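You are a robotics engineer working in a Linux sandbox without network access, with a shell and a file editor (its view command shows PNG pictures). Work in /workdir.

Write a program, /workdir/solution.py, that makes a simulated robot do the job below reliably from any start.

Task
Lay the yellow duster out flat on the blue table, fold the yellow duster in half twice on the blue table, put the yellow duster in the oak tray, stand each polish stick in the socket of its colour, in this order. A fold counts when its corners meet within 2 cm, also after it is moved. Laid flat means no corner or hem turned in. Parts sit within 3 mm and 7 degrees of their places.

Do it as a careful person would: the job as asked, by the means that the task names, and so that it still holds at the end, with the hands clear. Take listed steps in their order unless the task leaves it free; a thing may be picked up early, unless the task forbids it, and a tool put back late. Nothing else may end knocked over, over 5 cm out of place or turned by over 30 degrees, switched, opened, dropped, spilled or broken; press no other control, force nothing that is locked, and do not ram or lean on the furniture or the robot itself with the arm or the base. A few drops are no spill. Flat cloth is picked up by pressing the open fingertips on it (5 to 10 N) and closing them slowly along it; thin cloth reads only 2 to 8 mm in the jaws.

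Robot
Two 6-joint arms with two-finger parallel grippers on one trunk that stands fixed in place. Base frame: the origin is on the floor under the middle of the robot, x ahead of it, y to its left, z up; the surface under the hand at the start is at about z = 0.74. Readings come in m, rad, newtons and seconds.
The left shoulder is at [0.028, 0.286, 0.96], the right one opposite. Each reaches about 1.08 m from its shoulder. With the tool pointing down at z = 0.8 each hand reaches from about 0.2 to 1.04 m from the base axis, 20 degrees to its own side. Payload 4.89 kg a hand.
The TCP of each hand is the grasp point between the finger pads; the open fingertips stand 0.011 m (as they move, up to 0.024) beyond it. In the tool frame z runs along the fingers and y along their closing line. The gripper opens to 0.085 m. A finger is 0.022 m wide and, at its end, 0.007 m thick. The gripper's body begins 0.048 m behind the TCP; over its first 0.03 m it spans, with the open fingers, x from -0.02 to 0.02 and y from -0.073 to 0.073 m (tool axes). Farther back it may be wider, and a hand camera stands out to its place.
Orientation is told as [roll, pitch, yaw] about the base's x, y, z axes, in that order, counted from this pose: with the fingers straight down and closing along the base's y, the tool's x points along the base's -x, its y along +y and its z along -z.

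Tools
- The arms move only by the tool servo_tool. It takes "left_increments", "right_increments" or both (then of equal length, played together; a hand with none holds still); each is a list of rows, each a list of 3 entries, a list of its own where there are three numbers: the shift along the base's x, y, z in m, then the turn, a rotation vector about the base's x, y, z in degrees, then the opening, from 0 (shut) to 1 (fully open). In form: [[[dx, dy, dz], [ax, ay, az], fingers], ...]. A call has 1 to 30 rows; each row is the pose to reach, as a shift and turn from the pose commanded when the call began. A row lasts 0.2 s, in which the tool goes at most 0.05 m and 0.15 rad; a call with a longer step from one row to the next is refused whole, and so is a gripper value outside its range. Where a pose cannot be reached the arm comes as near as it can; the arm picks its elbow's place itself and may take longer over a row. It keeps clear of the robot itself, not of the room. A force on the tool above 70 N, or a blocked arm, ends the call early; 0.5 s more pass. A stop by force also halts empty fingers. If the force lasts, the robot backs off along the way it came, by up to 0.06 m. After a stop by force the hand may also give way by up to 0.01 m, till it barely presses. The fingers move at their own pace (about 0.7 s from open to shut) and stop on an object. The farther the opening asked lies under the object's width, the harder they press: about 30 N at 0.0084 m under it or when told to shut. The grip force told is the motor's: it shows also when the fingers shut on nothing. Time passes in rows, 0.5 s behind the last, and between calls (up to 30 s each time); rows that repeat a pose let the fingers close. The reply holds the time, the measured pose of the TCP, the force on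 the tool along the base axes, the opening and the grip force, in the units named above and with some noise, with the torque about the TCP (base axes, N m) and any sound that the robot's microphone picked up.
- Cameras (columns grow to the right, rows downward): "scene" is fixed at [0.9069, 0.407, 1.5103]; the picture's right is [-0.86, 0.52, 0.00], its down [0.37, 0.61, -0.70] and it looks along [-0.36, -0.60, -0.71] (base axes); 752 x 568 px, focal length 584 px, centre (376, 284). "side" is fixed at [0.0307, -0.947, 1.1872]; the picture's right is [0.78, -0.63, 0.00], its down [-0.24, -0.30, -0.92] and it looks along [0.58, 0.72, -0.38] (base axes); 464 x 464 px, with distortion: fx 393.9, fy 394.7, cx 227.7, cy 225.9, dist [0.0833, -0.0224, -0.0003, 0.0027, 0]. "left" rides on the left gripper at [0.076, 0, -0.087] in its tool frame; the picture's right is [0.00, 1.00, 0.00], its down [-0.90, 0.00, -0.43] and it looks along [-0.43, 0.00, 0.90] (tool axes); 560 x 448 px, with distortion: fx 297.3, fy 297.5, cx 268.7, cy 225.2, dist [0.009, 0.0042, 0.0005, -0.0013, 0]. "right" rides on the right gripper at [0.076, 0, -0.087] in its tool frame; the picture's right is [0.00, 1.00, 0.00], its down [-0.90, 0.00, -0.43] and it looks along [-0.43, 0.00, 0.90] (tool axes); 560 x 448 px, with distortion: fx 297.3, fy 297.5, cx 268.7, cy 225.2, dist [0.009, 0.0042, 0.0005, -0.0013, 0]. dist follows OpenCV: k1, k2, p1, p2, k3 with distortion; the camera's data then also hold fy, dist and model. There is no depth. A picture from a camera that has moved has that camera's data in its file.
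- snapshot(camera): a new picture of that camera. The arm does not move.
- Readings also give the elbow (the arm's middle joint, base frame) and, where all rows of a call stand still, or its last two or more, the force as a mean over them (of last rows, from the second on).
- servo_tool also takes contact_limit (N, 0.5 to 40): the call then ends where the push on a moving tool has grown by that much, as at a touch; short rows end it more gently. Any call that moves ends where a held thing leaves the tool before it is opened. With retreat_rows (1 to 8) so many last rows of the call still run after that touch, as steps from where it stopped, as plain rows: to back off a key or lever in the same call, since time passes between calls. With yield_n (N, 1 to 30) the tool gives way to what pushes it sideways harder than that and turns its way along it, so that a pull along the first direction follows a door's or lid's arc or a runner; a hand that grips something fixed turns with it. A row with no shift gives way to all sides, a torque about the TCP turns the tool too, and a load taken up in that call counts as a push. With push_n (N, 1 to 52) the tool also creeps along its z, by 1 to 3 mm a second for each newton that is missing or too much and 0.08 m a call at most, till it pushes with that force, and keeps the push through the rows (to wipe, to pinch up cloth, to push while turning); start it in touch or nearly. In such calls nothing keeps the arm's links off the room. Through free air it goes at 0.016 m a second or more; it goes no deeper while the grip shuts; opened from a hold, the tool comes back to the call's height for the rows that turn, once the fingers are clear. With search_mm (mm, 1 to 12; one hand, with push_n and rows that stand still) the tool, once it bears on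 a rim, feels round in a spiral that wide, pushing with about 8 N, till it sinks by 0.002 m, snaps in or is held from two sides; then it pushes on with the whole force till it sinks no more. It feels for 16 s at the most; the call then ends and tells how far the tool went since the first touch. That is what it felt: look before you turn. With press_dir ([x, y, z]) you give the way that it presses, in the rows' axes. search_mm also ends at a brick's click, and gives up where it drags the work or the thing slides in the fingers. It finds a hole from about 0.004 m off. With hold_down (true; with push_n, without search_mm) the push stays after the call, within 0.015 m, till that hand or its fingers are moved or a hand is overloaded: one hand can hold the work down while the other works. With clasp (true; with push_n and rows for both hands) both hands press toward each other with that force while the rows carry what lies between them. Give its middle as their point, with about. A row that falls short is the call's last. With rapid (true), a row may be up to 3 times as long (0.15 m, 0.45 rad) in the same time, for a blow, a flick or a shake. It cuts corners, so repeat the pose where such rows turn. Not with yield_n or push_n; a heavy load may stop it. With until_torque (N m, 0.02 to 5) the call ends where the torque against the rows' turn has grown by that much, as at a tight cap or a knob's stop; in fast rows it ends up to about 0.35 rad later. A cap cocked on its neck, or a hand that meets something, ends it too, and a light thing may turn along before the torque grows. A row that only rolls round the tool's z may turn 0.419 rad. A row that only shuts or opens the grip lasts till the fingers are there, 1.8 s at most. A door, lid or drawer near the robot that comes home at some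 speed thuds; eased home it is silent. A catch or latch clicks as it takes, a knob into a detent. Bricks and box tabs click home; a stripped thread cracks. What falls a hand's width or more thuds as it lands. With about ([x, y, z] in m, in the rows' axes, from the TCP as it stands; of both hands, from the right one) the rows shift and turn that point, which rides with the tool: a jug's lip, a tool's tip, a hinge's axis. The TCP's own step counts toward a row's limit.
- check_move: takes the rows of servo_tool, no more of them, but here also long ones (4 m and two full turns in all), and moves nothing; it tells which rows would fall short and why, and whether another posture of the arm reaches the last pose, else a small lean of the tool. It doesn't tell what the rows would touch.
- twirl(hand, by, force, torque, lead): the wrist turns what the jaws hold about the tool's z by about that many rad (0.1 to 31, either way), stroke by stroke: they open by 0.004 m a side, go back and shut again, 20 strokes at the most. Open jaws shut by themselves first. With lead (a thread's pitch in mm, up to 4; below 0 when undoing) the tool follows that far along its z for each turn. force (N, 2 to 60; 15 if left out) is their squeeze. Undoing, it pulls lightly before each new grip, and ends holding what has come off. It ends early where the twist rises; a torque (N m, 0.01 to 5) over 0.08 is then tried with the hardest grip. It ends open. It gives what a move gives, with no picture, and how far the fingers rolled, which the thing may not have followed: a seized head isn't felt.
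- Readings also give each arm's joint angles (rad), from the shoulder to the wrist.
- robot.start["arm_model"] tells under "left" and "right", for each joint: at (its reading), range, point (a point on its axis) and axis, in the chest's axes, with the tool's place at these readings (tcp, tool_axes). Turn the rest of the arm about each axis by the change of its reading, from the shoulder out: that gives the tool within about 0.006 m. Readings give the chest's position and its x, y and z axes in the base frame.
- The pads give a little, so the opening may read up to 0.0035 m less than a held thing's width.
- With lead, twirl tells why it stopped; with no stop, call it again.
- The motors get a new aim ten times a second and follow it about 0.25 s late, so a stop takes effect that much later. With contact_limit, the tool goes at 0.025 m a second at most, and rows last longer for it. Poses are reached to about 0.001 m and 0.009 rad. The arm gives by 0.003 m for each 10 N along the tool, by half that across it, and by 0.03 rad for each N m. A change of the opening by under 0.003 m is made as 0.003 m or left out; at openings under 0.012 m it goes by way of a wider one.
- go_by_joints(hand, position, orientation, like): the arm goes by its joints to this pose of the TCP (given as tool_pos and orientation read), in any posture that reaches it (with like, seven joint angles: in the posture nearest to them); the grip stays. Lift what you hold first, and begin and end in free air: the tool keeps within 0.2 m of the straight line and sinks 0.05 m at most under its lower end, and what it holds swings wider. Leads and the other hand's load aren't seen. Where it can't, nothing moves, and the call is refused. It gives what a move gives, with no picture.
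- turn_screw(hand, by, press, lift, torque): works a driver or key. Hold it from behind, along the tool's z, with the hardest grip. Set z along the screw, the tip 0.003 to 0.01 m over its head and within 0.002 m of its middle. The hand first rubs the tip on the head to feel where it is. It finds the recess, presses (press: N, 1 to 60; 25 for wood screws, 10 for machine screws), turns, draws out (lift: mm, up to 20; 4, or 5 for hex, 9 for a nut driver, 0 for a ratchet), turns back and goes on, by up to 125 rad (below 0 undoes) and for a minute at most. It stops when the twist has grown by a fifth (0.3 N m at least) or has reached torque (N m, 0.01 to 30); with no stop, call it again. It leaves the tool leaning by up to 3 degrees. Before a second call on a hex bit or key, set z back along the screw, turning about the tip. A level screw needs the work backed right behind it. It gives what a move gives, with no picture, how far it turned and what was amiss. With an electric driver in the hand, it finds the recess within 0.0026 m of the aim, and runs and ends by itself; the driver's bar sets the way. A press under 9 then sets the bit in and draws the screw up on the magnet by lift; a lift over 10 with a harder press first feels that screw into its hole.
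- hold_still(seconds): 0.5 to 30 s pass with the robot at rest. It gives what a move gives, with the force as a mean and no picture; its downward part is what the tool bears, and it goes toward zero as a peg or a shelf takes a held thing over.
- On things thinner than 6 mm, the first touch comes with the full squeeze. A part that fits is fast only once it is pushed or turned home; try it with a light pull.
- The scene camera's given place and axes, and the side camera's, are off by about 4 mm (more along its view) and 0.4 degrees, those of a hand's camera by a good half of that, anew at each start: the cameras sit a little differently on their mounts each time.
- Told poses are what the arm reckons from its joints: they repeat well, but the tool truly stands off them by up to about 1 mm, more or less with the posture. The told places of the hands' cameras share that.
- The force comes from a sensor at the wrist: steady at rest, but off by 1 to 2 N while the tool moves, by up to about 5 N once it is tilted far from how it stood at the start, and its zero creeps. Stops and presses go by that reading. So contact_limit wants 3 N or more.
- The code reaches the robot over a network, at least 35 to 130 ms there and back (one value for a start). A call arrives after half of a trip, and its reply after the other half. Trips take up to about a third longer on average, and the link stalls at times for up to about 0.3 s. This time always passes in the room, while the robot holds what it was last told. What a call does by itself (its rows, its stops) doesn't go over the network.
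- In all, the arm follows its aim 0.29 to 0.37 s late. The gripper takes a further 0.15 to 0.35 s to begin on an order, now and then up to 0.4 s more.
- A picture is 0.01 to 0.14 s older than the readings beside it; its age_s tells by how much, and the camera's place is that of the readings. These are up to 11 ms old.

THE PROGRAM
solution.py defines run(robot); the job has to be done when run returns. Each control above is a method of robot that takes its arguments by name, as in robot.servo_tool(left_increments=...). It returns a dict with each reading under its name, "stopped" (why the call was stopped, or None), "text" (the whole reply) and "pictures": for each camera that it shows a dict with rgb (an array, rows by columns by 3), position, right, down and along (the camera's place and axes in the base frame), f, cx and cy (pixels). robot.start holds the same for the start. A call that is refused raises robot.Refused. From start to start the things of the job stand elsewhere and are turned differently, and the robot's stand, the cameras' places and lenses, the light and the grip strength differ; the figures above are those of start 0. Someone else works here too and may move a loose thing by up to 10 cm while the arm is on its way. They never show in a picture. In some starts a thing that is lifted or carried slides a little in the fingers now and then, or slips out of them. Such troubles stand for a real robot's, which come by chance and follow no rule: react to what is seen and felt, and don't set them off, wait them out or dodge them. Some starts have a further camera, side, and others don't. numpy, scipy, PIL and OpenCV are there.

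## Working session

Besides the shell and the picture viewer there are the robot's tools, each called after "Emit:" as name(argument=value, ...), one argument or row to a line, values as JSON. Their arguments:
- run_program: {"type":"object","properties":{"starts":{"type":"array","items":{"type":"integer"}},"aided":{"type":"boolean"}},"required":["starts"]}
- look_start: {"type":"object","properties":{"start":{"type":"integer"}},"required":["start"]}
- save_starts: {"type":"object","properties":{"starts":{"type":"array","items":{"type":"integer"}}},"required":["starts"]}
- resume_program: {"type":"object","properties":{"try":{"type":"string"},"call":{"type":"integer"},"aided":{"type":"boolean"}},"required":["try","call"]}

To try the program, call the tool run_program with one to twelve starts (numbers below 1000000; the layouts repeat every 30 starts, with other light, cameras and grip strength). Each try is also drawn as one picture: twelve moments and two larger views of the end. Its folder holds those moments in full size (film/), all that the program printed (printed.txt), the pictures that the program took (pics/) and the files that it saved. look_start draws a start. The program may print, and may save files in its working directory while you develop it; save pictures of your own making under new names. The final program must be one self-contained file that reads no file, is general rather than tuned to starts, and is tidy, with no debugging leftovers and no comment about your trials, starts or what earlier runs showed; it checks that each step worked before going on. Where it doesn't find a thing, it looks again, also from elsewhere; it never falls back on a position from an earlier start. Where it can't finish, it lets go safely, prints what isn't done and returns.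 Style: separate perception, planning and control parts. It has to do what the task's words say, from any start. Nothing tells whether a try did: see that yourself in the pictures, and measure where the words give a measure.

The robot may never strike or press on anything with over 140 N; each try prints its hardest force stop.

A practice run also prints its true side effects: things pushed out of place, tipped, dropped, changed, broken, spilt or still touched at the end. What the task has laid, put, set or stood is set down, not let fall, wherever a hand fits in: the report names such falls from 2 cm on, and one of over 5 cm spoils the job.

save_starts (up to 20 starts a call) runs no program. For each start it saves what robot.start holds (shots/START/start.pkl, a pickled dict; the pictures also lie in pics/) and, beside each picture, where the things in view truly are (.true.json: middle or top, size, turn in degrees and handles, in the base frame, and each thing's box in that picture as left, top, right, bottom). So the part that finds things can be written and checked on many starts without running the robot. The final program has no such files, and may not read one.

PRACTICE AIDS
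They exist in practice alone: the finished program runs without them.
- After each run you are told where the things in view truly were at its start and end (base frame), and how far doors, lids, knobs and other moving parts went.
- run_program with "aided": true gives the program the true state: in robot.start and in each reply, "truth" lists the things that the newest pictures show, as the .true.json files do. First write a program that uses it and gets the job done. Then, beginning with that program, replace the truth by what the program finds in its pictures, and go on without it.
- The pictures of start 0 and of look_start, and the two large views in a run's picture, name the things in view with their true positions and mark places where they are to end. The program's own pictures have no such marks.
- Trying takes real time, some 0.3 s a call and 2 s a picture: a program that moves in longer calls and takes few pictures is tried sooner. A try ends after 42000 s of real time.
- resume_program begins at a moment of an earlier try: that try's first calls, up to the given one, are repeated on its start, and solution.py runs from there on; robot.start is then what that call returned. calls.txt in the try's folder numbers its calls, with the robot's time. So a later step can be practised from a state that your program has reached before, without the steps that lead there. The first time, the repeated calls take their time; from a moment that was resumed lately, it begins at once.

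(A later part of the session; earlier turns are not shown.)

```bash
cd /workdir && ls && wc -l src/*.py && cat src/a_head.py src/b_percep.py
```

```text
dev
pics
runs
shots
solution.py
src
start0
v
  112 src/a_head.py
  356 src/b_percep.py
  307 src/c_plan.py
  158 src/d_control.py
  463 src/e_job.py
   57 src/z_dev.py
 1453 total
"""Lay out and fold a duster, put it in its tray, and stand four polish sticks in their sockets.

Perception turns pictures into places and outlines on the table, planning chooses holds and paths,
control moves the arms, and Job takes the steps in their order and checks each one.
All lengths are in metres, all places in the base frame.
"""
from collections import namedtuple
from itertools import permutations, product

import cv2
import numpy as np
from scipy.optimize import minimize
from scipy.spatial.transform import Rotation

# The things of the job
TABLE_Z = 0.74
CLOTH_SIDE = 0.295
TRAY_SIDE, TRAY_HEIGHT, TRAY_FLOOR = 0.22, 0.028, 0.005
STICK_RADIUS, STICK_LENGTH = 0.013, 0.06
SOCKET_RADIUS, SOCKET_PITCH, SOCKET_FLOOR, SOCKET_TOP = 0.0195, 0.048, 0.008, 0.028
COLOURS = ("red", "white", "green", "blue")

# The robot
HANDS = ("left", "right")
SIDE = {"left": 1, "right": -1}
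SHOULDER = {"left": np.array([0.06, 0.42, 0.96]), "right": np.array([0.06, -0.42, 0.96])}
ARM_LENGTH, WRIST_OFFSET, WRIST_LINK, TOOL_LENGTH, WRIST_RANGE = 0.817, 0.134, 0.1, 0.242, 2.9
FULL_OPENING, FINGER_THICKNESS, SHUT_TIPS = 0.085, 0.007, 0.024
CAMERA_PLACE = np.array([0.076, 0.0, -0.087])
CLEAR_SIGHT = np.array([-0.174, 0.0, 0.985])        # middle of what a hand camera sees past the fingers
TOOL_DOWN = np.diag([-1.0, 1.0, -1.0])
UP = np.array([0.0, 0.0, 1.0])
AHEAD, LEFTWARD = np.eye(2)


class Trouble(Exception):
    """A step cannot be finished."""


# ---------------------------------------------------------------------------------------------
# Geometry
# ---------------------------------------------------------------------------------------------

def norm(v):
    return np.linalg.norm(v, axis=-1)


def unit(v):
    return np.asarray(v, float) / max(norm(v), 1e-9)


def across(v):
    """The plane vector v turned left by a right angle."""
    return np.array([-v[1], v[0]])


def heading(v):
    return np.arctan2(v[1], v[0])


def toward(angle):
    return np.array([np.cos(angle), np.sin(angle)])


def wrap(angle, period=2 * np.pi):
    return (angle + period / 2) % period - period / 2


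def flat(v):
    return np.array([v[0], v[1], 0.0])


def above(place, height):
    """The point that lies this high over a place on the table."""
    return np.array([place[0], place[1], TABLE_Z + height])


def turn(axis, angle):
    return Rotation.from_rotvec(unit(axis) * angle).as_matrix()


def box(centre, along, length, width):
    """Corners of a rectangle, counter-clockwise."""
    a, b = along * length / 2, across(along) * width / 2
    return np.array([centre - a - b, centre + a - b, centre + a + b, centre - a + b])


def depth_in(polygon, place):
    """Distance of a place from the polygon's border: positive inside, negative outside."""
    return cv2.pointPolygonTest(np.float32(polygon * 1e3), (float(place[0] * 1e3), float(place[1] * 1e3)), True) / 1e3


def area_of(polygon):
    return cv2.contourArea(np.float32(polygon))


def gap_to_segment(points, a, b):
    share = np.clip((points - a) @ (b - a) / max((b - a) @ (b - a), 1e-12), 0, 1)
    return norm(points - a - np.multiply.outer(share, b - a))


def fit_line(points):
    """A point on the best line through the points, and its direction from the first to the last."""
    middle = points.mean(0)
    direction = np.linalg.svd(points - middle, full_matrices=False)[2][0]
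    return middle, direction if direction @ (points[-1] - points[0]) >= 0 else -direction


def crossing(line, other):
    (p, u), (q, v) = line, other
    return p + u * np.linalg.lstsq(np.c_[u, -v], q - p, rcond=None)[0][0]


# ---------------------------------------------------------------------------------------------
# Perception
# ---------------------------------------------------------------------------------------------

Stick = namedtuple("Stick", "place axis fit")                   # axis is None while it stands upright
Socket = namedtuple("Socket", "place fit")
Tip = namedtuple("Tip", "index place angle sides bluntness merit")


class Tray(namedtuple("Tray", "place along")):
    def border(self, margin=0.0):
        return box(self.place, self.along, TRAY_SIDE + 2 * margin, TRAY_SIDE + 2 * margin)


class Stand(namedtuple("Stand", "place along sockets")):
    def border(self, margin=0.0):
        return box(self.place, self.along, 4 * SOCKET_PITCH + 2 * margin, SOCKET_PITCH + 2 * margin)


class Grid:
    """A square raster on the table; rows run along x and columns along y."""

    def __init__(self, centre, half, step):
        self.start, self.step = np.asarray(centre, float) - half, step
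        ticks = np.arange(round(2 * half / step)) * step
        self.places = np.stack(np.meshgrid(ticks, ticks, indexing="ij"), -1) + self.start

    def fill(self, polygon):
        mask = np.zeros(self.places.shape[:2], np.uint8)
        cv2.fillPoly(mask, [np.int32(np.round((polygon - self.start) / self.step))[:, ::-1].copy()], 1)
        return mask > 0

    def borders(self, mask):
        """Outlines of the mask's patches, the largest first."""
        found = cv2.findContours(np.uint8(mask), cv2.RETR_EXTERNAL, cv2.CHAIN_APPROX_NONE)[0]
        return [c[:, 0, ::-1] * self.step + self.start for c in sorted(found, key=cv2.contourArea, reverse=True)]


def disc(radius):
    return cv2.getStructuringElement(cv2.MORPH_ELLIPSE, (2 * radius + 1, 2 * radius + 1))


def opened(mask, radius):
    return cv2.morphologyEx(np.uint8(mask), cv2.MORPH_OPEN, disc(radius)) > 0


def closed(mask, radius):
    return cv2.morphologyEx(np.uint8(mask), cv2.MORPH_CLOSE, disc(radius)) > 0


def grown(mask, radius):
    return cv2.dilate(np.uint8(mask), disc(radius)) > 0


class View:
    """One picture, its camera model and its colour masks.

    offset corrects the camera's told place along the picture's right and down;
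    fingers says that it is a hand camera, whose lower corners show the gripper.
    """

    def __init__(self, picture, offset=(0.0, 0.0), fingers=False):
        u, _, vt = np.linalg.svd(np.array([picture["right"], picture["down"], picture["along"]], float))
        self.axes = u @ vt
        self.origin = np.array(picture["position"], float) + np.array(offset) @ self.axes[:2]
        f, cx, cy = picture["f"], picture["cx"], picture["cy"]
        self.matrix = np.array([[f, 0, cx], [0, picture.get("fy", f), cy], [0, 0, 1]], float)
        self.distortion = np.array(picture.get("dist", np.zeros(5)), float)
        rows, columns = np.indices(picture["rgb"].shape[:2])
        gripper = ((rows > cy + 0.11 * f) & (abs(columns - cx) > 0.27 * f)) | (rows > cy + 0.6 * f)
        self.clear = np.pad(~(gripper & fingers)[2:-2, 2:-2], 2)
        masks = self.sort_colours(cv2.GaussianBlur(np.float32(picture["rgb"]), (0, 0), 0.8) + 4)
        self.masks = {colour: mask & self.clear for colour, mask in masks.items()}

    @staticmethod
    def sort_colours(rgb):
        """Masks by colour; pale ones are judged against the table's own blue, which carries the colour cast."""
        r, g, b = np.moveaxis(rgb, -1, 0)
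        table = (b > 1.06 * r) & (b > g) & (b > 45)
        usual = np.median(rgb[table], 0) if table.sum() > 500 else np.array([115.0, 128.0, 147.0])
        warmth = np.log(r / b * usual[2] / usual[0])
        blueness = np.where(table, b + g - 2 * r, usual[2] + usual[1] - 2 * usual[0])
        small = cv2.resize(np.uint8(np.clip(blueness, 0, 255)), None, fx=0.25, fy=0.25, interpolation=cv2.INTER_AREA)
        nearby = cv2.resize(cv2.medianBlur(small, 41), r.shape[::-1])
        red = (r > 1.45 * g) & (g - b < 0.3 * (r - b)) & (r > 45)
        green = (g > 1.12 * r) & (g > 1.15 * b) & (g > 25)
        warm = (warmth > 0.56) & (r > 40) & ~red & ~green
        return {"table": table, "red": red, "green": green, "warm": warm,
                "blue": table & (blueness - nearby > 32) & (g > 1.18 * r),
                "white": (warmth > 0.17) & ~warm & (r > 0.95 * b) & (r < 1.2 * g) & (g > 0.68 * usual[1]) & ~green,
                "yellow": warm & (g > 0.72 * r) & (g - b > 0.72 * (r - b)) & (b < 0.62 * g)}

    def project(self, points):
        c = (np.asarray(points, float) - self.origin) @ self.axes.T
        x, y = (c[..., i] / np.maximum(c[..., 2], 1e-3) for i in (0, 1))
        k1, k2, p1, p2, k3 = self.distortion
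        rr = np.minimum(x * x + y * y, 2.5)
        gain = 1 + rr * (k1 + rr * (k2 + rr * k3))
        bent = np.stack([x * gain + 2 * p1 * x * y + p2 * (rr + 2 * x * x),
                         y * gain + 2 * p2 * x * y + p1 * (rr + 2 * y * y)], -1)
        return bent * np.diag(self.matrix)[:2] + self.matrix[:2, 2]

    def place_of(self, pixel, height):
        """Where the pixel's ray is this high over the table."""
        x, y = cv2.undistortPoints(np.float64(pixel).reshape(1, 1, 2), self.matrix, self.distortion).ravel()
        ray = np.array([x, y, 1]) @ self.axes
        return (self.origin + ray * (TABLE_Z + height - self.origin[2]) / min(ray[2], -1e-3))[:2]

    def slant(self, place):
        """How far the line of sight to a place runs sideways for each metre that it falls."""
        return (place - self.origin[:2]) / (self.origin[2] - TABLE_Z)

    def from_above(self, mask, grid, height=0.0):
        """The mask laid onto the grid, for things at this height."""
        points = np.dstack([grid.places, np.full(grid.places.shape[:2], TABLE_Z + height)])
        pixels = np.float32(np.clip(self.project(points), -10, 5000))
        return cv2.remap(np.float32(mask), pixels[..., 0], pixels[..., 1], cv2.INTER_LINEAR) > 0.5


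def camera_offset(views, places):
    """The error of a hand camera's place, from where two of its views put the same thing."""
    shifts = [view.axes[:2, :2] + np.outer(view.axes[:2, 2], view.slant(place)) for view, place in zip(views, places)]
    return np.linalg.solve((shifts[0] - shifts[1]).T, places[1] - places[0])


# Table, tray, stand and sticks

def find_table(views):
    """The rectangle of the blue top, as far as the views show it."""
    grid = Grid((0.8, 0.0), 1.2, 0.005)
    borders = grid.borders(np.any([opened(view.from_above(view.masks["table"], grid), 5) for view in views], 0))
    if not borders or area_of(borders[0]) < 0.05:
        return None
    top = grid.fill(borders[0])
    spans = [np.flatnonzero(count > 0.3 * count.max())[[0, -1]] for count in (top.sum(1), top.sum(0))]
    low, high = np.array(spans).T * grid.step + grid.start
    return box((low + high) / 2, AHEAD, *(high - low))


def find_tray(view, table):
    """The wooden square on the table, or None if the view does not show all of it."""
    grid = Grid(table.mean(0), 0.7, 0.002)
    wood = view.from_above(view.masks["warm"], grid, TRAY_HEIGHT) & grid.fill(table)
    yellow = view.from_above(view.masks["yellow"], grid, TRAY_HEIGHT)
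    for border in grid.borders(opened(closed(wood, 2), 12)):
        centre, size, angle = cv2.minAreaRect(np.float32(border))
        square = max(abs(np.array(size) - TRAY_SIDE)) < 0.018 and area_of(border) > 0.88 * size[0] * size[1]
        if square and yellow[grid.fill(border)].mean() < 0.7:
            return Tray(np.array(centre, float), toward(wrap(np.radians(angle), np.pi / 2)))
    return None


RIM = np.array([toward(angle) for angle in np.arange(20) * np.pi / 10])


def upright_cylinder(place, radius, low, high):
    return np.array([above(place + radius * spoke, height) for height in (low, high) for spoke in RIM])


def standing_stick(place, floor=0.0):
    return upright_cylinder(place, STICK_RADIUS, floor, floor + STICK_LENGTH)


def socket_ring(place):
    return upright_cylinder(place, SOCKET_RADIUS, SOCKET_FLOOR, SOCKET_TOP)


def lying_stick(pose):
    """pose holds the place of its middle and the heading of its axis, as an arc at its end."""
    axis = toward(pose[2] / STICK_LENGTH)
    return np.array([above(pose[:2] + axis * end + across(axis) * STICK_RADIUS * x, STICK_RADIUS * (1 + y))
                     for end in (-STICK_LENGTH / 2, STICK_LENGTH / 2) for x, y in RIM])


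def overlap(view, patch, points):
    """Shared over joint area of a convex patch of pixels and the outline of a convex body."""
    body = cv2.convexHull(np.float32(view.project(points)))
    shared = cv2.intersectConvexConvex(patch, body)[0]
    return shared / (cv2.contourArea(patch) + cv2.contourArea(body) - shared)


def fit_body(view, patch, shape, guess):
    """The parameters with which a shape covers the patch best, and how well it does."""
    simplex = np.vstack([guess, guess + 0.004 * np.eye(len(guess))])
    best = minimize(lambda p: -overlap(view, patch, shape(p)), guess, method="Nelder-Mead",
                    options={"initial_simplex": simplex, "xatol": 2e-4, "fatol": 2e-3, "maxfev": 80})
    return best.x, -best.fun


def colour_patches(view, colour, table):
    """Convex patches of a colour that are wholly in view, over the table, and of a stick's or socket's size."""
    cut_off = grown(~view.clear, 1)
    for border in cv2.findContours(np.uint8(opened(view.masks[colour], 1 + (colour == "white"))),
                                   cv2.RETR_EXTERNAL, cv2.CHAIN_APPROX_NONE)[0]:
        patch = cv2.convexHull(np.float32(border))
        moments = cv2.moments(patch)
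        if moments["m00"] < 40 or cut_off[border[:, 0, 1], border[:, 0, 0]].any():
            continue
        middle = np.array([moments["m10"], moments["m01"]]) / moments["m00"]
        place = view.place_of(middle, 0.03)
        size = moments["m00"] * (norm(above(place, 0.03) - view.origin) / view.matrix[0, 0]) ** 2
        if depth_in(table, place) > -0.01 and 3e-4 < size < 5e-3:
            yield patch, middle


def socket_candidates(view, colour, table):
    fits = [Socket(*fit_body(view, patch, socket_ring, view.place_of(middle, 0.018)))
            for patch, middle in colour_patches(view, colour, table)]
    return [socket for socket in fits if socket.fit > 0.65]


def find_socket(view, colour, table):
    """The empty socket of this colour, or None."""
    good = [socket for socket in socket_candidates(view, colour, table) if socket.fit > 0.8]
    return max(good, key=lambda socket: socket.fit, default=None)


def find_stand(view, table):
    """The row of four empty sockets; a single unclear one is told from the other three if it lies between them."""
    slots = (np.arange(4) - 1.5) * SOCKET_PITCH
    found = {colour: socket_candidates(view, colour, table) for colour in COLOURS}
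    best, best_score = None, 2.0
    for first, last in permutations(COLOURS, 2):
        for a, b in product(found[first], found[last]):
            if abs(norm(b.place - a.place) - 3 * SOCKET_PITCH) > 0.01:
                continue
            for inner in permutations(set(COLOURS) - {first, last}):
                order, along = (first, *inner, last), unit(b.place - a.place)
                expected = (a.place + b.place) / 2 + np.outer(slots, along)
                seen = [(slot, socket) for slot, colour, place in zip(slots, order, expected)
                        for socket in found[colour] if norm(socket.place - place) < 0.008]
                score = sum(socket.fit for _, socket in seen)
                if score > best_score:
                    middle = np.average([socket.place - slot * along for slot, socket in seen], 0,
                                        [socket.fit ** 8 for _, socket in seen])
                    best, best_score = Stand(middle, along, dict(zip(order, middle + np.outer(slots, along)))), score
    return best


def find_stick(view, colour, table, stand):
    """The stick of this colour, upright or lying, anywhere but on the stand; None if it is not seen well.

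    From a slant the two ways of lying look much alike, and upright is preferred the more.
    """
    found = []
    for patch, middle in colour_patches(view, colour, table):
        if depth_in(stand.border(0.003), view.place_of(middle, 0.02)) > 0:
            continue
        place, fit = fit_body(view, patch, standing_stick, view.place_of(middle, STICK_LENGTH / 2))
        level = np.array([view.place_of(pixel, STICK_RADIUS) for pixel in patch[:, 0]])
        guess = np.r_[view.place_of(middle, STICK_RADIUS), heading(fit_line(level)[1]) * STICK_LENGTH]
        pose, lying_fit = fit_body(view, patch, lying_stick, guess)
        if lying_fit > fit + 0.05 + 0.15 * norm(view.slant(place)):
            found.append(Stick(pose[:2], toward(pose[2] / STICK_LENGTH), lying_fit))
        else:
            found.append(Stick(place, None, fit))
    return max((stick for stick in found if stick.fit > 0.6), key=lambda stick: stick.fit, default=None)


def stick_stands_in(view, colour, socket):
    """Whether the view shows the top of an upright stick right over the socket."""
    top = SOCKET_FLOOR + STICK_LENGTH
    grid = Grid(socket, 0.03, 0.001)
    face = grid.fill(socket + 0.8 * STICK_RADIUS * RIM)
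    return view.from_above(view.masks[colour], grid, top)[face].mean() > 0.85


# The duster

class Outline:
    """The duster's outline on the table, counter-clockwise in even steps."""

    STEP = 0.002

    def __init__(self, border, whole):
        if cv2.contourArea(np.float32(border), True) < 0:
            border = border[::-1]
        border = sum(np.roll(border, k, 0) for k in range(-2, 3)) / 5
        ring = np.vstack([border, border[:1]])
        run = np.r_[0, np.cumsum(norm(np.diff(ring, axis=0)))]
        self.points = np.stack([np.interp(np.arange(0, run[-1], self.STEP), run, ring[:, i]) for i in (0, 1)], 1)
        self.whole = whole
        self.area = area_of(self.points)
        self.cover = self.area / CLOTH_SIDE ** 2
        centre, size, angle = cv2.minAreaRect(np.float32(self.points))
        self.place = np.array(centre, float)
        self.length, self.width = max(size), min(size)
        self.along = toward(np.radians(angle) + (size[0] < size[1]) * np.pi / 2)
        self.tips = self.find_tips()

    def stretch(self, first, last):
        """The points from one index on to another."""
        return self.points[(first + np.arange((last - first) % len(self.points) + 1)) % len(self.points)]

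    def tip_at(self, index):
        """The bend of the outline at an index; merit tells how much it looks like one of the duster's own corners."""
        ahead = fit_line(self.stretch(index + 3, index + 14))
        behind = fit_line(self.stretch(index - 14, index - 3)[::-1])
        angle = (heading(behind[1]) - heading(ahead[1])) % (2 * np.pi)
        bluntness = norm(self.points - crossing(ahead, behind)).min()
        merit = np.exp(-((angle - np.pi / 2) / 0.42) ** 2 - (bluntness / 0.005) ** 2)
        return Tip(index, self.points[index], angle, (ahead[1], behind[1]), bluntness, merit)

    def find_tips(self):
        onward, before = np.roll(self.points, -7, 0) - self.points, self.points - np.roll(self.points, 7, 0)
        bend = wrap(heading(onward.T) - heading(before.T))
        peak = np.all([bend >= np.roll(bend, k) for k in range(-9, 10)], 0)
        return [self.tip_at(index) for index in np.flatnonzero(peak & (bend > 0.45))]

    def bow(self, a, b):
        """How far the outline between two tips leaves the straight line."""
        return gap_to_segment(self.stretch(a.index, b.index), a.place, b.place).max()

    def corners(self):
        """The bends that stand out farthest toward the corners of the bounding rectangle, counter-clockwise."""
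        diagonals = [toward(heading(self.along) + np.pi / 4 + k * np.pi / 2) for k in range(4)]
        return [self.tip_at(int(np.argmax(self.points @ diagonal))) for diagonal in diagonals]

    def edge_point(self, place, outward):
        """Where the line from a place inside the outline leaves it."""
        offsets = self.points - place
        return place + outward * (offsets[abs(offsets @ across(outward)) < 0.012] @ outward).max()


def find_cloth(view, table, tray, height=0.003):
    """The outline of the largest yellow patch; off the wood its pale and shaded parts count too."""
    coarse = Grid(table.mean(0), 0.75, 0.005)
    patches = coarse.borders(opened(view.from_above(view.masks["yellow"], coarse, height), 1))
    patches = [p for p in patches if area_of(p) > 0.003 and depth_in(table, p.mean(0)) > -0.05]
    if not patches:
        return None
    grid = Grid(patches[0].mean(0), 0.33, 0.001)
    yellow = closed(opened(view.from_above(view.masks["yellow"], grid, height), 2), 4)
    off_wood = grid.fill(table - 0.008 * np.sign(table - table.mean(0))) & ~grid.fill(tray.border(0.02))
    cloth = opened(yellow | (view.from_above(view.masks["warm"], grid, height) & off_wood), 1)
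    border = max(grid.borders(cloth), key=lambda b: (grid.fill(b) & yellow).sum())
    hidden = ~view.from_above(view.clear, grid, height)
    return Outline(border, not (grown(grid.fill(border), 4) & hidden).any())


def lies_flat(outline):
    """Whether the outline is the full square with four crisp corners."""
    corners = outline.corners()
    places = np.array([corner.place for corner in corners])
    sides, diagonals = norm(places - np.roll(places, 1, 0)), norm(places[:2] - places[2:])
    return (outline.cover > 0.92 and sides.min() > CLOTH_SIDE - 0.018 and abs(diagonals[0] - diagonals[1]) < 0.02
            and all(c.bluntness < 0.005 and abs(c.angle - np.pi / 2) < 0.35 for c in corners))


def is_folded(outline, times):
    """Whether the outline is that of the duster folded in half so many times, its layers edge on edge."""
    length, width = CLOTH_SIDE / times, CLOTH_SIDE / 2
    return (-0.02 < outline.length - length < 0.015 and -0.02 < outline.width - width < 0.012
            and outline.area > 0.9 * outline.length * outline.width)
```

```bash
cd /workdir && cat src/c_plan.py src/d_control.py
```

```text
# ---------------------------------------------------------------------------------------------
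# Planning
# ---------------------------------------------------------------------------------------------

class Pose(namedtuple("Pose", "point yaw lean opening")):
    """Where the shut fingertips are, the hand's turn about the vertical, its lean as a level rotation vector,
    and the opening of the jaws."""

    @property
    def axes(self):
        return Rotation.from_rotvec(flat(self.lean)).as_matrix() @ turn(UP, self.yaw) @ TOOL_DOWN

    @property
    def tcp(self):
        return self.point - SHUT_TIPS * self.axes[:, 2]

    @property
    def closing(self):
        return across(toward(self.yaw))

    def moved(self, shift=(0.0, 0.0), rise=0.0):
        return self._replace(point=self.point + flat(shift) + rise * UP)

    def at(self, place, height):
        return self._replace(point=above(place, height))

    def turned(self, angle):
        return self._replace(yaw=self.yaw + angle, lean=(turn(UP, angle) @ flat(self.lean))[:2])

    def open(self, opening):
        return self._replace(opening=opening)

    def blend(self, other, share):
        return Pose(*(a + (b - a) * share for a, b in zip(self[:3], other[:3])), other.opening)


NO_LEAN = np.zeros(2)
Hold = namedtuple("Hold", "place closing still")        # still points to the finger that is to stay where it is


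def tip_retreat(opening):
    """How far the fingertips stand behind their shut place; they swing on links of 57 mm."""
    return 0.05715 - np.sqrt(0.05715 ** 2 - (opening / 2 - 0.0055) ** 2)


def shoulder_pan(hand, pose):
    wrist = pose.tcp - TOOL_LENGTH * pose.axes[:, 2] - SHOULDER[hand]
    return heading(wrist) + SIDE[hand] * np.arcsin(WRIST_OFFSET / max(norm(wrist[:2]), WRIST_OFFSET))


def reach_to_spare(hand, pose):
    """By how much the arm reaches a pose, with its wrist in range and off the table; negative if it does not."""
    tool, pan = pose.axes[:, 2], shoulder_pan(hand, pose)
    link = np.cross(tool, flat(across(toward(pan))))
    wrist = pose.tcp - TOOL_LENGTH * tool - WRIST_LINK * unit(link)
    span = np.hypot((wrist - SHOULDER[hand])[:2] @ toward(pan), wrist[2] - SHOULDER[hand][2])
    return min(ARM_LENGTH - 0.02 - span, span - 0.24, norm(link) - 0.3, WRIST_RANGE - abs(pose.yaw - pan),
               wrist[2] - TABLE_Z - 0.13)


def leaning(hand, pose, most=0.9, axis=None):
    """The pose leaned toward the shoulder as little as the arm needs, about a given axis if so; or None."""
    outward = across(unit(SHOULDER[hand][:2] - pose.point[:2]))
    axis = outward if axis is None else axis * np.copysign(1, axis @ outward)
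    for angle in np.arange(0, most + 1e-6, 0.03):
        if reach_to_spare(hand, leaned := pose._replace(lean=axis * angle)) > 0:
            return leaned
    return None


def reaching(hand, pose):
    return leaning(hand, pose) or pose


def nearer_hand(place):
    return min(HANDS, key=lambda hand: norm(place - SHOULDER[hand][:2]))


def rest_pose(hand):
    return Pose(np.array([0.42, 0.55 * SIDE[hand], TABLE_Z + 0.32]), 0.0, NO_LEAN, FULL_OPENING)


def look_pose(hand, place, distance, yaw):
    """The pose from which the hand camera sees a place from this far, as steeply as the arm allows, and its slant."""
    outward = across(unit(SHOULDER[hand][:2] - place))
    for slant in np.arange(0, 1.0, 0.04):
        pose = Pose(np.zeros(3), yaw, across(toward(yaw)) * -np.arcsin(CLEAR_SIGHT[0]) + outward * slant, FULL_OPENING)
        camera = above(place, 0) - distance * pose.axes @ CLEAR_SIGHT
        pose = pose._replace(point=camera - pose.axes @ (CAMERA_PLACE - SHUT_TIPS * UP))
        if reach_to_spare(hand, pose) > 0:
            break
    return pose, slant


def best_look_pose(hand, place, distance, yaw_now):
    options = [look_pose(hand, place, distance, yaw) for yaw in (0, -np.pi / 2, np.pi / 2)]
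    return min(options, key=lambda option: option[1] + 0.06 * abs(option[0].yaw - yaw_now))[0]


def survey_places(table):
    middle, size = table.mean(0), np.ptp(table, axis=0)
    return [middle + size * share for share in ((-0.2, 0.25), (0.2, 0.25), (0.2, -0.25), (-0.2, -0.25))]


# The duster

class Lane(namedtuple("Lane", "near far middle")):
    """The strip across the table in which the duster is laid out and folded."""

    HALF_WIDTH = 0.23

    def at(self, x, offset=0.0):
        return np.array([x, self.middle + offset])

    def border(self, margin=0.0):
        return box(self.at((self.near + self.far) / 2), AHEAD,
                   self.far - self.near + 2 * margin, 2 * (self.HALF_WIDTH + margin))


def plan_lane(table, tray, stand):
    """The lane most nearly ahead of the robot that is free of the tray and the stand, as long as both hands reach."""
    (near, right), (far, left) = table.min(0), table.max(0)
    taken = np.vstack([tray.border(), stand.border()])[:, 1]
    middles = [y for y in np.arange(right + Lane.HALF_WIDTH, left - Lane.HALF_WIDTH, 0.01)
               if not taken.min() - Lane.HALF_WIDTH < y < taken.max() + Lane.HALF_WIDTH]
    if not middles:
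        raise Trouble("there is no room to lay the duster out")
    middle = min(middles, key=lambda y: abs(y - np.clip(0, right + 0.45, left - 0.45)))
    far = min(far - 0.12, near + 0.52)
    while far > near + 0.3 and not all(
            leaning(hand, Pose(above((far, middle + 0.12 * SIDE[hand]), 0), 0, NO_LEAN, 0), 0.4) for hand in HANDS):
        far -= 0.01
    return Lane(near + 0.02, far, middle)


def press_pose(hand, hold, opening, yaw_wanted):
    """The pose with both open fingertips on the table at a hold, or None; it may only lean about the closing line."""
    yaw = yaw_wanted + wrap(heading(hold.closing) - np.pi / 2 - yaw_wanted, np.pi)
    pose = Pose(above(hold.place, 0), yaw, NO_LEAN, opening)
    return leaning(hand, pose, 0.6, pose.closing)


def edge_hold(outline, tip, side, opening):
    """A hold just inside a tip that closes along its side ahead (0) or behind (1), both fingertips on the cloth."""
    along = tip.sides[side]
    inward = across(along) * (1 - 2 * side)
    for inset, margin in sorted(product((0.013, 0.02, 0.03), (0.01, 0.016, 0.024, 0.034)), key=sum):
        place = tip.place + along * (margin + opening / 2) + inward * inset
        fingers = [place + along * sign * (opening + FINGER_THICKNESS) / 2 for sign in (1, -1)]
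        if all(depth_in(outline.points, finger) > 0.004 for finger in fingers):
            return Hold(place, along, along)
    return None


def rank_tip_pairs(outline, last_held):
    """Pairs of tips, the most likely two neighbouring corners first; what was just let go of counts for less."""
    def merit(tip):
        return tip.merit - 0.3 * any(norm(tip.place - place) < 0.07 for place in last_held)

    ranked = []
    for a, b in permutations(outline.tips, 2):
        span = norm(a.place - b.place)
        if span > 0.17 and len(outline.stretch(a.index, b.index)) <= len(outline.points) / 2:
            edge = np.exp(-(outline.bow(a, b) / 0.025) ** 2) * min(span / CLOTH_SIDE, 1) * max(a.merit, b.merit)
            ranked.append((merit(a) + merit(b) + edge - 6 * max(0, span - CLOTH_SIDE - 0.015), a, b))
    return [(a, b) for _, a, b in sorted(ranked, key=lambda entry: -entry[0])]


def clear_of(place, obstacles, margin):
    return all(depth_in(border, place) < -margin for border in obstacles)


class Lift(namedtuple("Lift", "holds poses way")):
    """Holds and press poses by hand, and the way along the lane (1 or -1) that lays the same face up again."""


def two_hand_lifts(outline, last_held, table, obstacles, opening):
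    """The ways of lifting the duster with both hands, the most promising first."""
    for a, b in rank_tip_pairs(outline, last_held):
        pair = edge_hold(outline, a, 0, opening), edge_hold(outline, b, 1, opening)
        if None in pair or not all(depth_in(table, h.place) > 0.02 and clear_of(h.place, obstacles, 0.04) for h in pair):
            continue
        for way in sorted((1, -1), key=lambda w: w * (pair[0].place - pair[1].place)[1]):
            holds = dict(zip(HANDS[::-way], pair))
            line = holds["left"].place - holds["right"].place
            poses = {hand: press_pose(hand, hold, opening, heading(line) - np.pi / 2) for hand, hold in holds.items()}
            if None not in poses.values() and norm(line) > 0.13 and unit(line)[1] > -0.3:
                yield Lift(holds, poses, way)


def one_hand_lifts(outline, last_held, table, obstacles, opening):
    """The ways of lifting the duster by one tip, the most promising first, and at last by its middle."""
    tips = sorted(outline.tips, key=lambda tip: 0.7 * any(norm(tip.place - p) < 0.07 for p in last_held) - tip.merit)
    holds = [edge_hold(outline, tip, side, opening) for tip in tips for side in (0, 1)]
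    holds += [Hold(outline.place, closing, np.zeros(2)) for closing in (LEFTWARD, AHEAD)]
    for hold in holds:
        if hold and depth_in(table, hold.place) > 0.02 and (clear_of(hold.place, obstacles, 0.04) or not hold.still.any()):
            hand = nearer_hand(hold.place)
            if pose := press_pose(hand, hold, opening, 0):
                yield Lift({hand: hold}, {hand: pose}, 1 if toward(pose.yaw) @ (hold.place - outline.place) > 0 else -1)


def laying_track(start, direction, profile):
    """Places and heights along which hanging cloth is lowered and drawn out; profile lists (run, height)."""
    return [(start + direction * run, height) for run, height in profile]


def hang_profile(height, travel):
    """Down at 45 degrees, which lays the cloth without slack, then low over the table, which draws its hem out."""
    slope = min(height - 0.05, travel - 0.06)
    return [(0, height), (slope / 2, (height + 0.05) / 2), (slope, 0.05), (travel, 0.03)]


FOLD_HEIGHT = 0.155
FOLD_PROFILE = [(0, FOLD_HEIGHT), (0.02, 0.105), (0.13, 0.03), (0.2, 0.012), (0.2, 0.008)]
TRAY_PROFILE = [(-0.14, FOLD_HEIGHT), (-0.1, 0.14), (-0.04, 0.12), (0.0, 0.085), (0.04, 0.04), (0.066, 0.02), (0.066, 0.014)]


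def first_fold_holds(outline, opening):
    """Holds and poses on the middles of two opposite edges: the ridge between them becomes the crease."""
    corners = np.array([corner.place for corner in outline.corners()])
    middles = (corners + np.roll(corners, -1, 0)) / 2
    for k in sorted(range(4), key=lambda k: (middles[(k + 2) % 4] - middles[k])[1])[:3]:
        line = unit(middles[k] - middles[(k + 2) % 4])
        holds = {hand: Hold(outline.edge_point((middles[k] + middles[(k + 2) % 4]) / 2, line * SIDE[hand])
                            - line * SIDE[hand] * 0.016, across(line), np.zeros(2)) for hand in HANDS}
        poses = {hand: press_pose(hand, holds[hand], opening, heading(line) - np.pi / 2 * (1 + SIDE[hand]))
                 for hand in HANDS}
        if None not in poses.values():
            yield holds, poses


# The sticks

GRIP_HEIGHT, STICK_OPENING = 0.033, 0.046


def stick_pose(place, yaw, tilt, height=GRIP_HEIGHT, opening=STICK_OPENING):
    """The pose whose pads meet an upright stick; tilt leans the hand about its closing line."""
    pose = Pose(np.zeros(3), yaw, across(toward(yaw)) * tilt, opening)
    return pose._replace(point=above(place, height + 0.011) + 0.011 * pose.axes[:, 2])


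def room_for_fingers(pose, things):
    """The least gap between the open fingers and the points of other things."""
    if not len(things):
        return 1.0
    reach = pose.closing * (pose.opening / 2 + 0.008)
    return gap_to_segment(things, pose.point[:2] - reach, pose.point[:2] + reach).min() - 0.013


def plan_stick_grasp(hand, place, things, yaw_wanted, most_tilt=0.7):
    """The yaw and tilt with which a hand takes an upright stick with room for its fingers, and their cost; or None."""
    options = []
    for yaw in np.radians(np.arange(-120, 121, 15)):
        tilt = next((t for t in -np.arange(0, most_tilt + 1e-6, 0.05)
                     if reach_to_spare(hand, stick_pose(place, yaw, t).moved(rise=0.08)) > 0), None)
        if tilt is not None:
            cramped = max(0, 0.015 - room_for_fingers(stick_pose(place, yaw, tilt), things))
            options.append((100 * cramped + abs(tilt) + 0.05 * abs(yaw - yaw_wanted), yaw, tilt))
    return min(options, default=None)


def plan_set_down(hand, places, yaw, tilt, things):
    """The first of the places where a stick held at this tilt can be stood, with the pose for it; or None."""
    for place in places:
        for swing in np.radians((0, 20, -20, 45, -45, 70, -70, 90, -90)):
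            pose = stick_pose(place, yaw + swing, tilt)
            body = [place + toward(pose.yaw) * np.sin(tilt) * back for back in (0, 0.2)]
            roomy = not len(things) or abs(tilt) < 0.5 or gap_to_segment(things, *body).min() > 0.06
            if roomy and min(reach_to_spare(hand, pose), reach_to_spare(hand, pose.moved(rise=0.08))) > 0:
                return place, pose
    return None


def free_places(table, things, keep_out):
    """Places on the table where a stick can stand and be taken again."""
    low, high = table.min(0) + 0.045, table.max(0) - (0.1, 0.045)
    places = map(np.array, product(*(np.arange(a, b, 0.02) for a, b in zip(low, high))))
    return [place for place in places
            if clear_of(place, keep_out, 0) and (not len(things) or norm(things - place).min() > 0.06)]


def reaches_upright(hand, place):
    return reach_to_spare(hand, stick_pose(place, 0, 0).moved(rise=0.09)) > 0


def carrying_height(start, end, things):
    """How far a stick is raised on its way: just off the table where nothing is near, else over everything."""
    return 0.006 if not len(things) or gap_to_segment(things, start, end).min() > 0.05 else 0.078


def plan_righting(stick, things):
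    """Hand, grasp pose and tilt after a quarter turn for a lying stick, the roomiest first.

    The hand leans by 30 degrees toward the end that will be on top, and by 60 degrees the other way once it stands.
    """
    options = []
    for hand, end, whole_turns in product(HANDS, (1, -1), (0, 1, -1)):
        top = stick.axis * end
        yaw = heading(-top) + 2 * np.pi * whole_turns
        pose = stick_pose(stick.place + top * 0.012, yaw, -np.pi / 6, height=0.006)
        if min(reach_to_spare(hand, pose), reach_to_spare(hand, pose.moved(rise=0.1))) > 0:
            options.append((min(room_for_fingers(pose, things), 0.02) - 0.002 * abs(yaw), hand, pose))
    return [(hand, pose, np.pi / 3) for _, hand, pose in sorted(options, key=lambda option: -option[0])]


# ---------------------------------------------------------------------------------------------
# Control
# ---------------------------------------------------------------------------------------------

ROW_TIME, ROW_SHIFT, ROW_TURN, ROWS_PER_CALL = 0.2, 0.044, 0.135, 30
TRAVEL_HEIGHT = 0.11


class Arms:
    """Moves both arms through poses and reads their sensors and cameras."""

    def __init__(self, robot):
        self.robot, self.state = robot, robot.start
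        self.opening = {hand: min(self.width(hand), FULL_OPENING) for hand in HANDS}
        self.camera_offset = {hand: np.zeros(2) for hand in HANDS}

    def width(self, hand):
        return self.state[hand + "_grip_width"]

    def squeeze(self, hand):
        return self.state[hand + "_finger_force"]

    def pose(self, hand):
        axes = Rotation.from_euler("xyz", self.state[hand + "_orientation"]).as_matrix() @ TOOL_DOWN
        lean = unit(np.cross(-UP, axes[:, 2])) * np.arccos(np.clip(-axes[2, 2], -1, 1))
        yaw = heading(-(Rotation.from_rotvec(-lean).as_matrix() @ axes)[:, 0])
        pose = Pose(self.state[hand + "_tool_pos"] + SHUT_TIPS * axes[:, 2], yaw, lean[:2], self.opening[hand])
        pan = shoulder_pan(hand, pose)
        return pose._replace(yaw=pan + wrap(yaw - pan))

    def view(self, camera):
        picture = self.robot.snapshot(camera=camera)["pictures"][camera]
        return View(picture, self.camera_offset.get(camera, (0, 0)), camera in HANDS)

    def increments(self, rows):
        """The rows of poses as the robot takes them."""
        arguments = {}
        for hand, poses in rows.items():
            now = self.pose(hand)
            arguments[hand + "_increments"] = [
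                [(pose.tcp - now.tcp).tolist(),
                 Rotation.from_matrix(pose.axes @ now.axes.T).as_rotvec(degrees=True).tolist(),
                 float(np.clip(pose.opening / FULL_OPENING, 0, 1))] for pose in poses]
        return arguments

    def play(self, rows, **options):
        """Runs one call with a pose for each row; returns why it was stopped, or None."""
        self.state = self.robot.servo_tool(**self.increments(rows), **options)
        self.opening.update({hand: poses[-1].opening for hand, poses in rows.items()})
        if self.state["stopped"]: log("STOP", self.state["stopped"][:150])  #dbg
        return self.state["stopped"]

    def next_rows(self, ways, speed):
        """One call's rows from the present poses along the ways, and how many waypoints they pass."""
        rows, passed, turned = {hand: [] for hand in ways}, 0, 0.0
        last = {hand: self.pose(hand) for hand in ways}
        for goals in zip(*ways.values()):
            goals = dict(zip(ways, goals))
            shift = max(norm(goals[hand].point - last[hand].point) for hand in ways)
            angle = max(np.hypot(goals[hand].yaw - last[hand].yaw, norm(goals[hand].lean - last[hand].lean))
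                        for hand in ways)
            count = int(max(shift / min(ROW_SHIFT, speed * ROW_TIME), angle / ROW_TURN)) + 1
            for k in range(1, count + 1):
                turned += angle / count
                if turned > 2.9 or len(next(iter(rows.values()))) == ROWS_PER_CALL:
                    return rows, passed
                for hand in ways:
                    rows[hand].append(last[hand].blend(goals[hand], k / count))
            last, passed = goals, passed + 1
        return rows, passed

    def move(self, ways, speed=0.22, **options):
        """Takes each hand through its waypoints, all in step; returns why it ended early, or None."""
        while next(iter(ways.values())):
            rows, passed = self.next_rows(ways, speed)
            if stopped := self.play(rows, **options):
                return stopped
            if any(norm(self.pose(hand).point - rows[hand][-1].point) > 0.015 for hand in ways):
                log("SHORT", [(h, self.pose(h).point, rows[h][-1]) for h in ways], self.state["text"][:300])  #dbg
                return "fell short"
            ways = {hand: way[passed:] for hand, way in ways.items()}
        return None

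    def rise(self, hands, height=TRAVEL_HEIGHT):
        """Lifts low hands straight up."""
        poses = {hand: self.pose(hand) for hand in hands}
        ways = {hand: [pose.at(pose.point, height)] for hand, pose in poses.items()
                if pose.point[2] < TABLE_Z + height - 0.02}
        if ways:
            self.move(ways)

    def travel(self, goals):
        """Brings empty hands to their goals over everything on the table; a hand without a goal goes to rest."""
        idle = {hand: rest_pose(hand) for hand in HANDS
                if hand not in goals and norm(self.pose(hand).point - rest_pose(hand).point) > 0.05}
        self.rise(HANDS)
        if idle and goals and norm(self.pose("left").point - self.pose("right").point) < 0.4:
            self.move({hand: [self.pose(hand).blend(pose, 0.6)] for hand, pose in idle.items()})
        over = {hand: pose.at(pose.point, max(pose.point[2] - TABLE_Z, TRAVEL_HEIGHT)) for hand, pose in goals.items()}
        ways = {**{hand: [over[hand], goals[hand]] for hand in goals}, **{hand: [pose] * 2 for hand, pose in idle.items()}}
        return self.move(ways) if ways else None

    def fits(self, poses):
        """Whether the robot can take up these poses together."""
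        answer = self.robot.check_move(**self.increments({hand: [pose.moved(rise=0.02)] for hand, pose in poses.items()}))
        log("check", {k: v for k, v in answer.items() if "short" in k}, answer["text"][:200] if any(answer.get(h + " hand would fall short") for h in poses) else "")  #dbg
        return not any(answer.get(hand + " hand would fall short") for hand in poses)

    def set_jaws(self, hands, opening):
        return self.play({hand: [self.pose(hand).open(opening)] for hand in hands})

    def touch_down(self, poses):
        """Sets open fingertips down on the cloth; False if they cannot get there."""
        if self.travel({hand: pose.moved(rise=0.035) for hand, pose in poses.items()}):
            return False
        low = {hand: [pose.moved(rise=0.003 + 0.011 * np.sin(norm(pose.lean)) - tip_retreat(pose.opening))]
               for hand, pose in poses.items()}
        self.move(low, contact_limit=6)
        return all(self.pose(hand).point[2] < TABLE_Z + 0.025 for hand in poses)

    def pinch(self, holds, push):
        """Presses the fingertips on the cloth and shuts them slowly along it; returns the hands that got some."""
        start = {hand: self.pose(hand) for hand in holds}
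        wide = min(pose.opening for pose in start.values())
        openings = [wide] * 8 + list(np.arange(wide - 0.006, 0.0135, -0.006)) + [0, 0]
        self.play({hand: [start[hand].moved(hold.still * (wide - w) / 2).open(w) for w in openings]
                   for hand, hold in holds.items()}, push_n=push)
        log("pinch", [(h, self.width(h), self.squeeze(h)) for h in holds])  #dbg
        for hand in holds:
            for _ in range(2):
                if self.squeeze(hand) < 15 and self.holds_cloth(hand):      # the jaws stalled: ease off and shut again
                    self.play({hand: [self.pose(hand).open(w) for w in (self.width(hand) + 0.0035, 0, 0)]}, push_n=push)
                    log("again", hand, self.width(hand), self.squeeze(hand))  #dbg
        return [hand for hand in holds if self.holds_cloth(hand)]

    def holds_cloth(self, hand):
        return self.opening[hand] == 0 and self.width(hand) > 0.0009

    def holds_stick(self, hand):
        return self.opening[hand] == 0 and abs(self.width(hand) - 2 * STICK_RADIUS) < 0.007

    def carry_cloth(self, ways, speed):
        """Follows the ways to their end even if a hand loses its hold, so that the cloth is laid and not dropped."""
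        for _ in range(3):
            if not self.move(ways, speed):
                break
            hand, way = next(iter(ways.items()))
            here = self.pose(hand).point
            gaps = [gap_to_segment(here, a.point, b.point) for a, b in zip(way, way[1:])]
            passed = int(np.argmin(gaps)) + 1 if gaps and min(gaps) < 0.02 else 0
            ways = {hand: way[passed:] for hand, way in ways.items()}
        return all(self.holds_cloth(hand) for hand in ways)

    def let_go(self, hands, opening=0.03):
        self.set_jaws(hands, opening)
        self.rise(hands)
```

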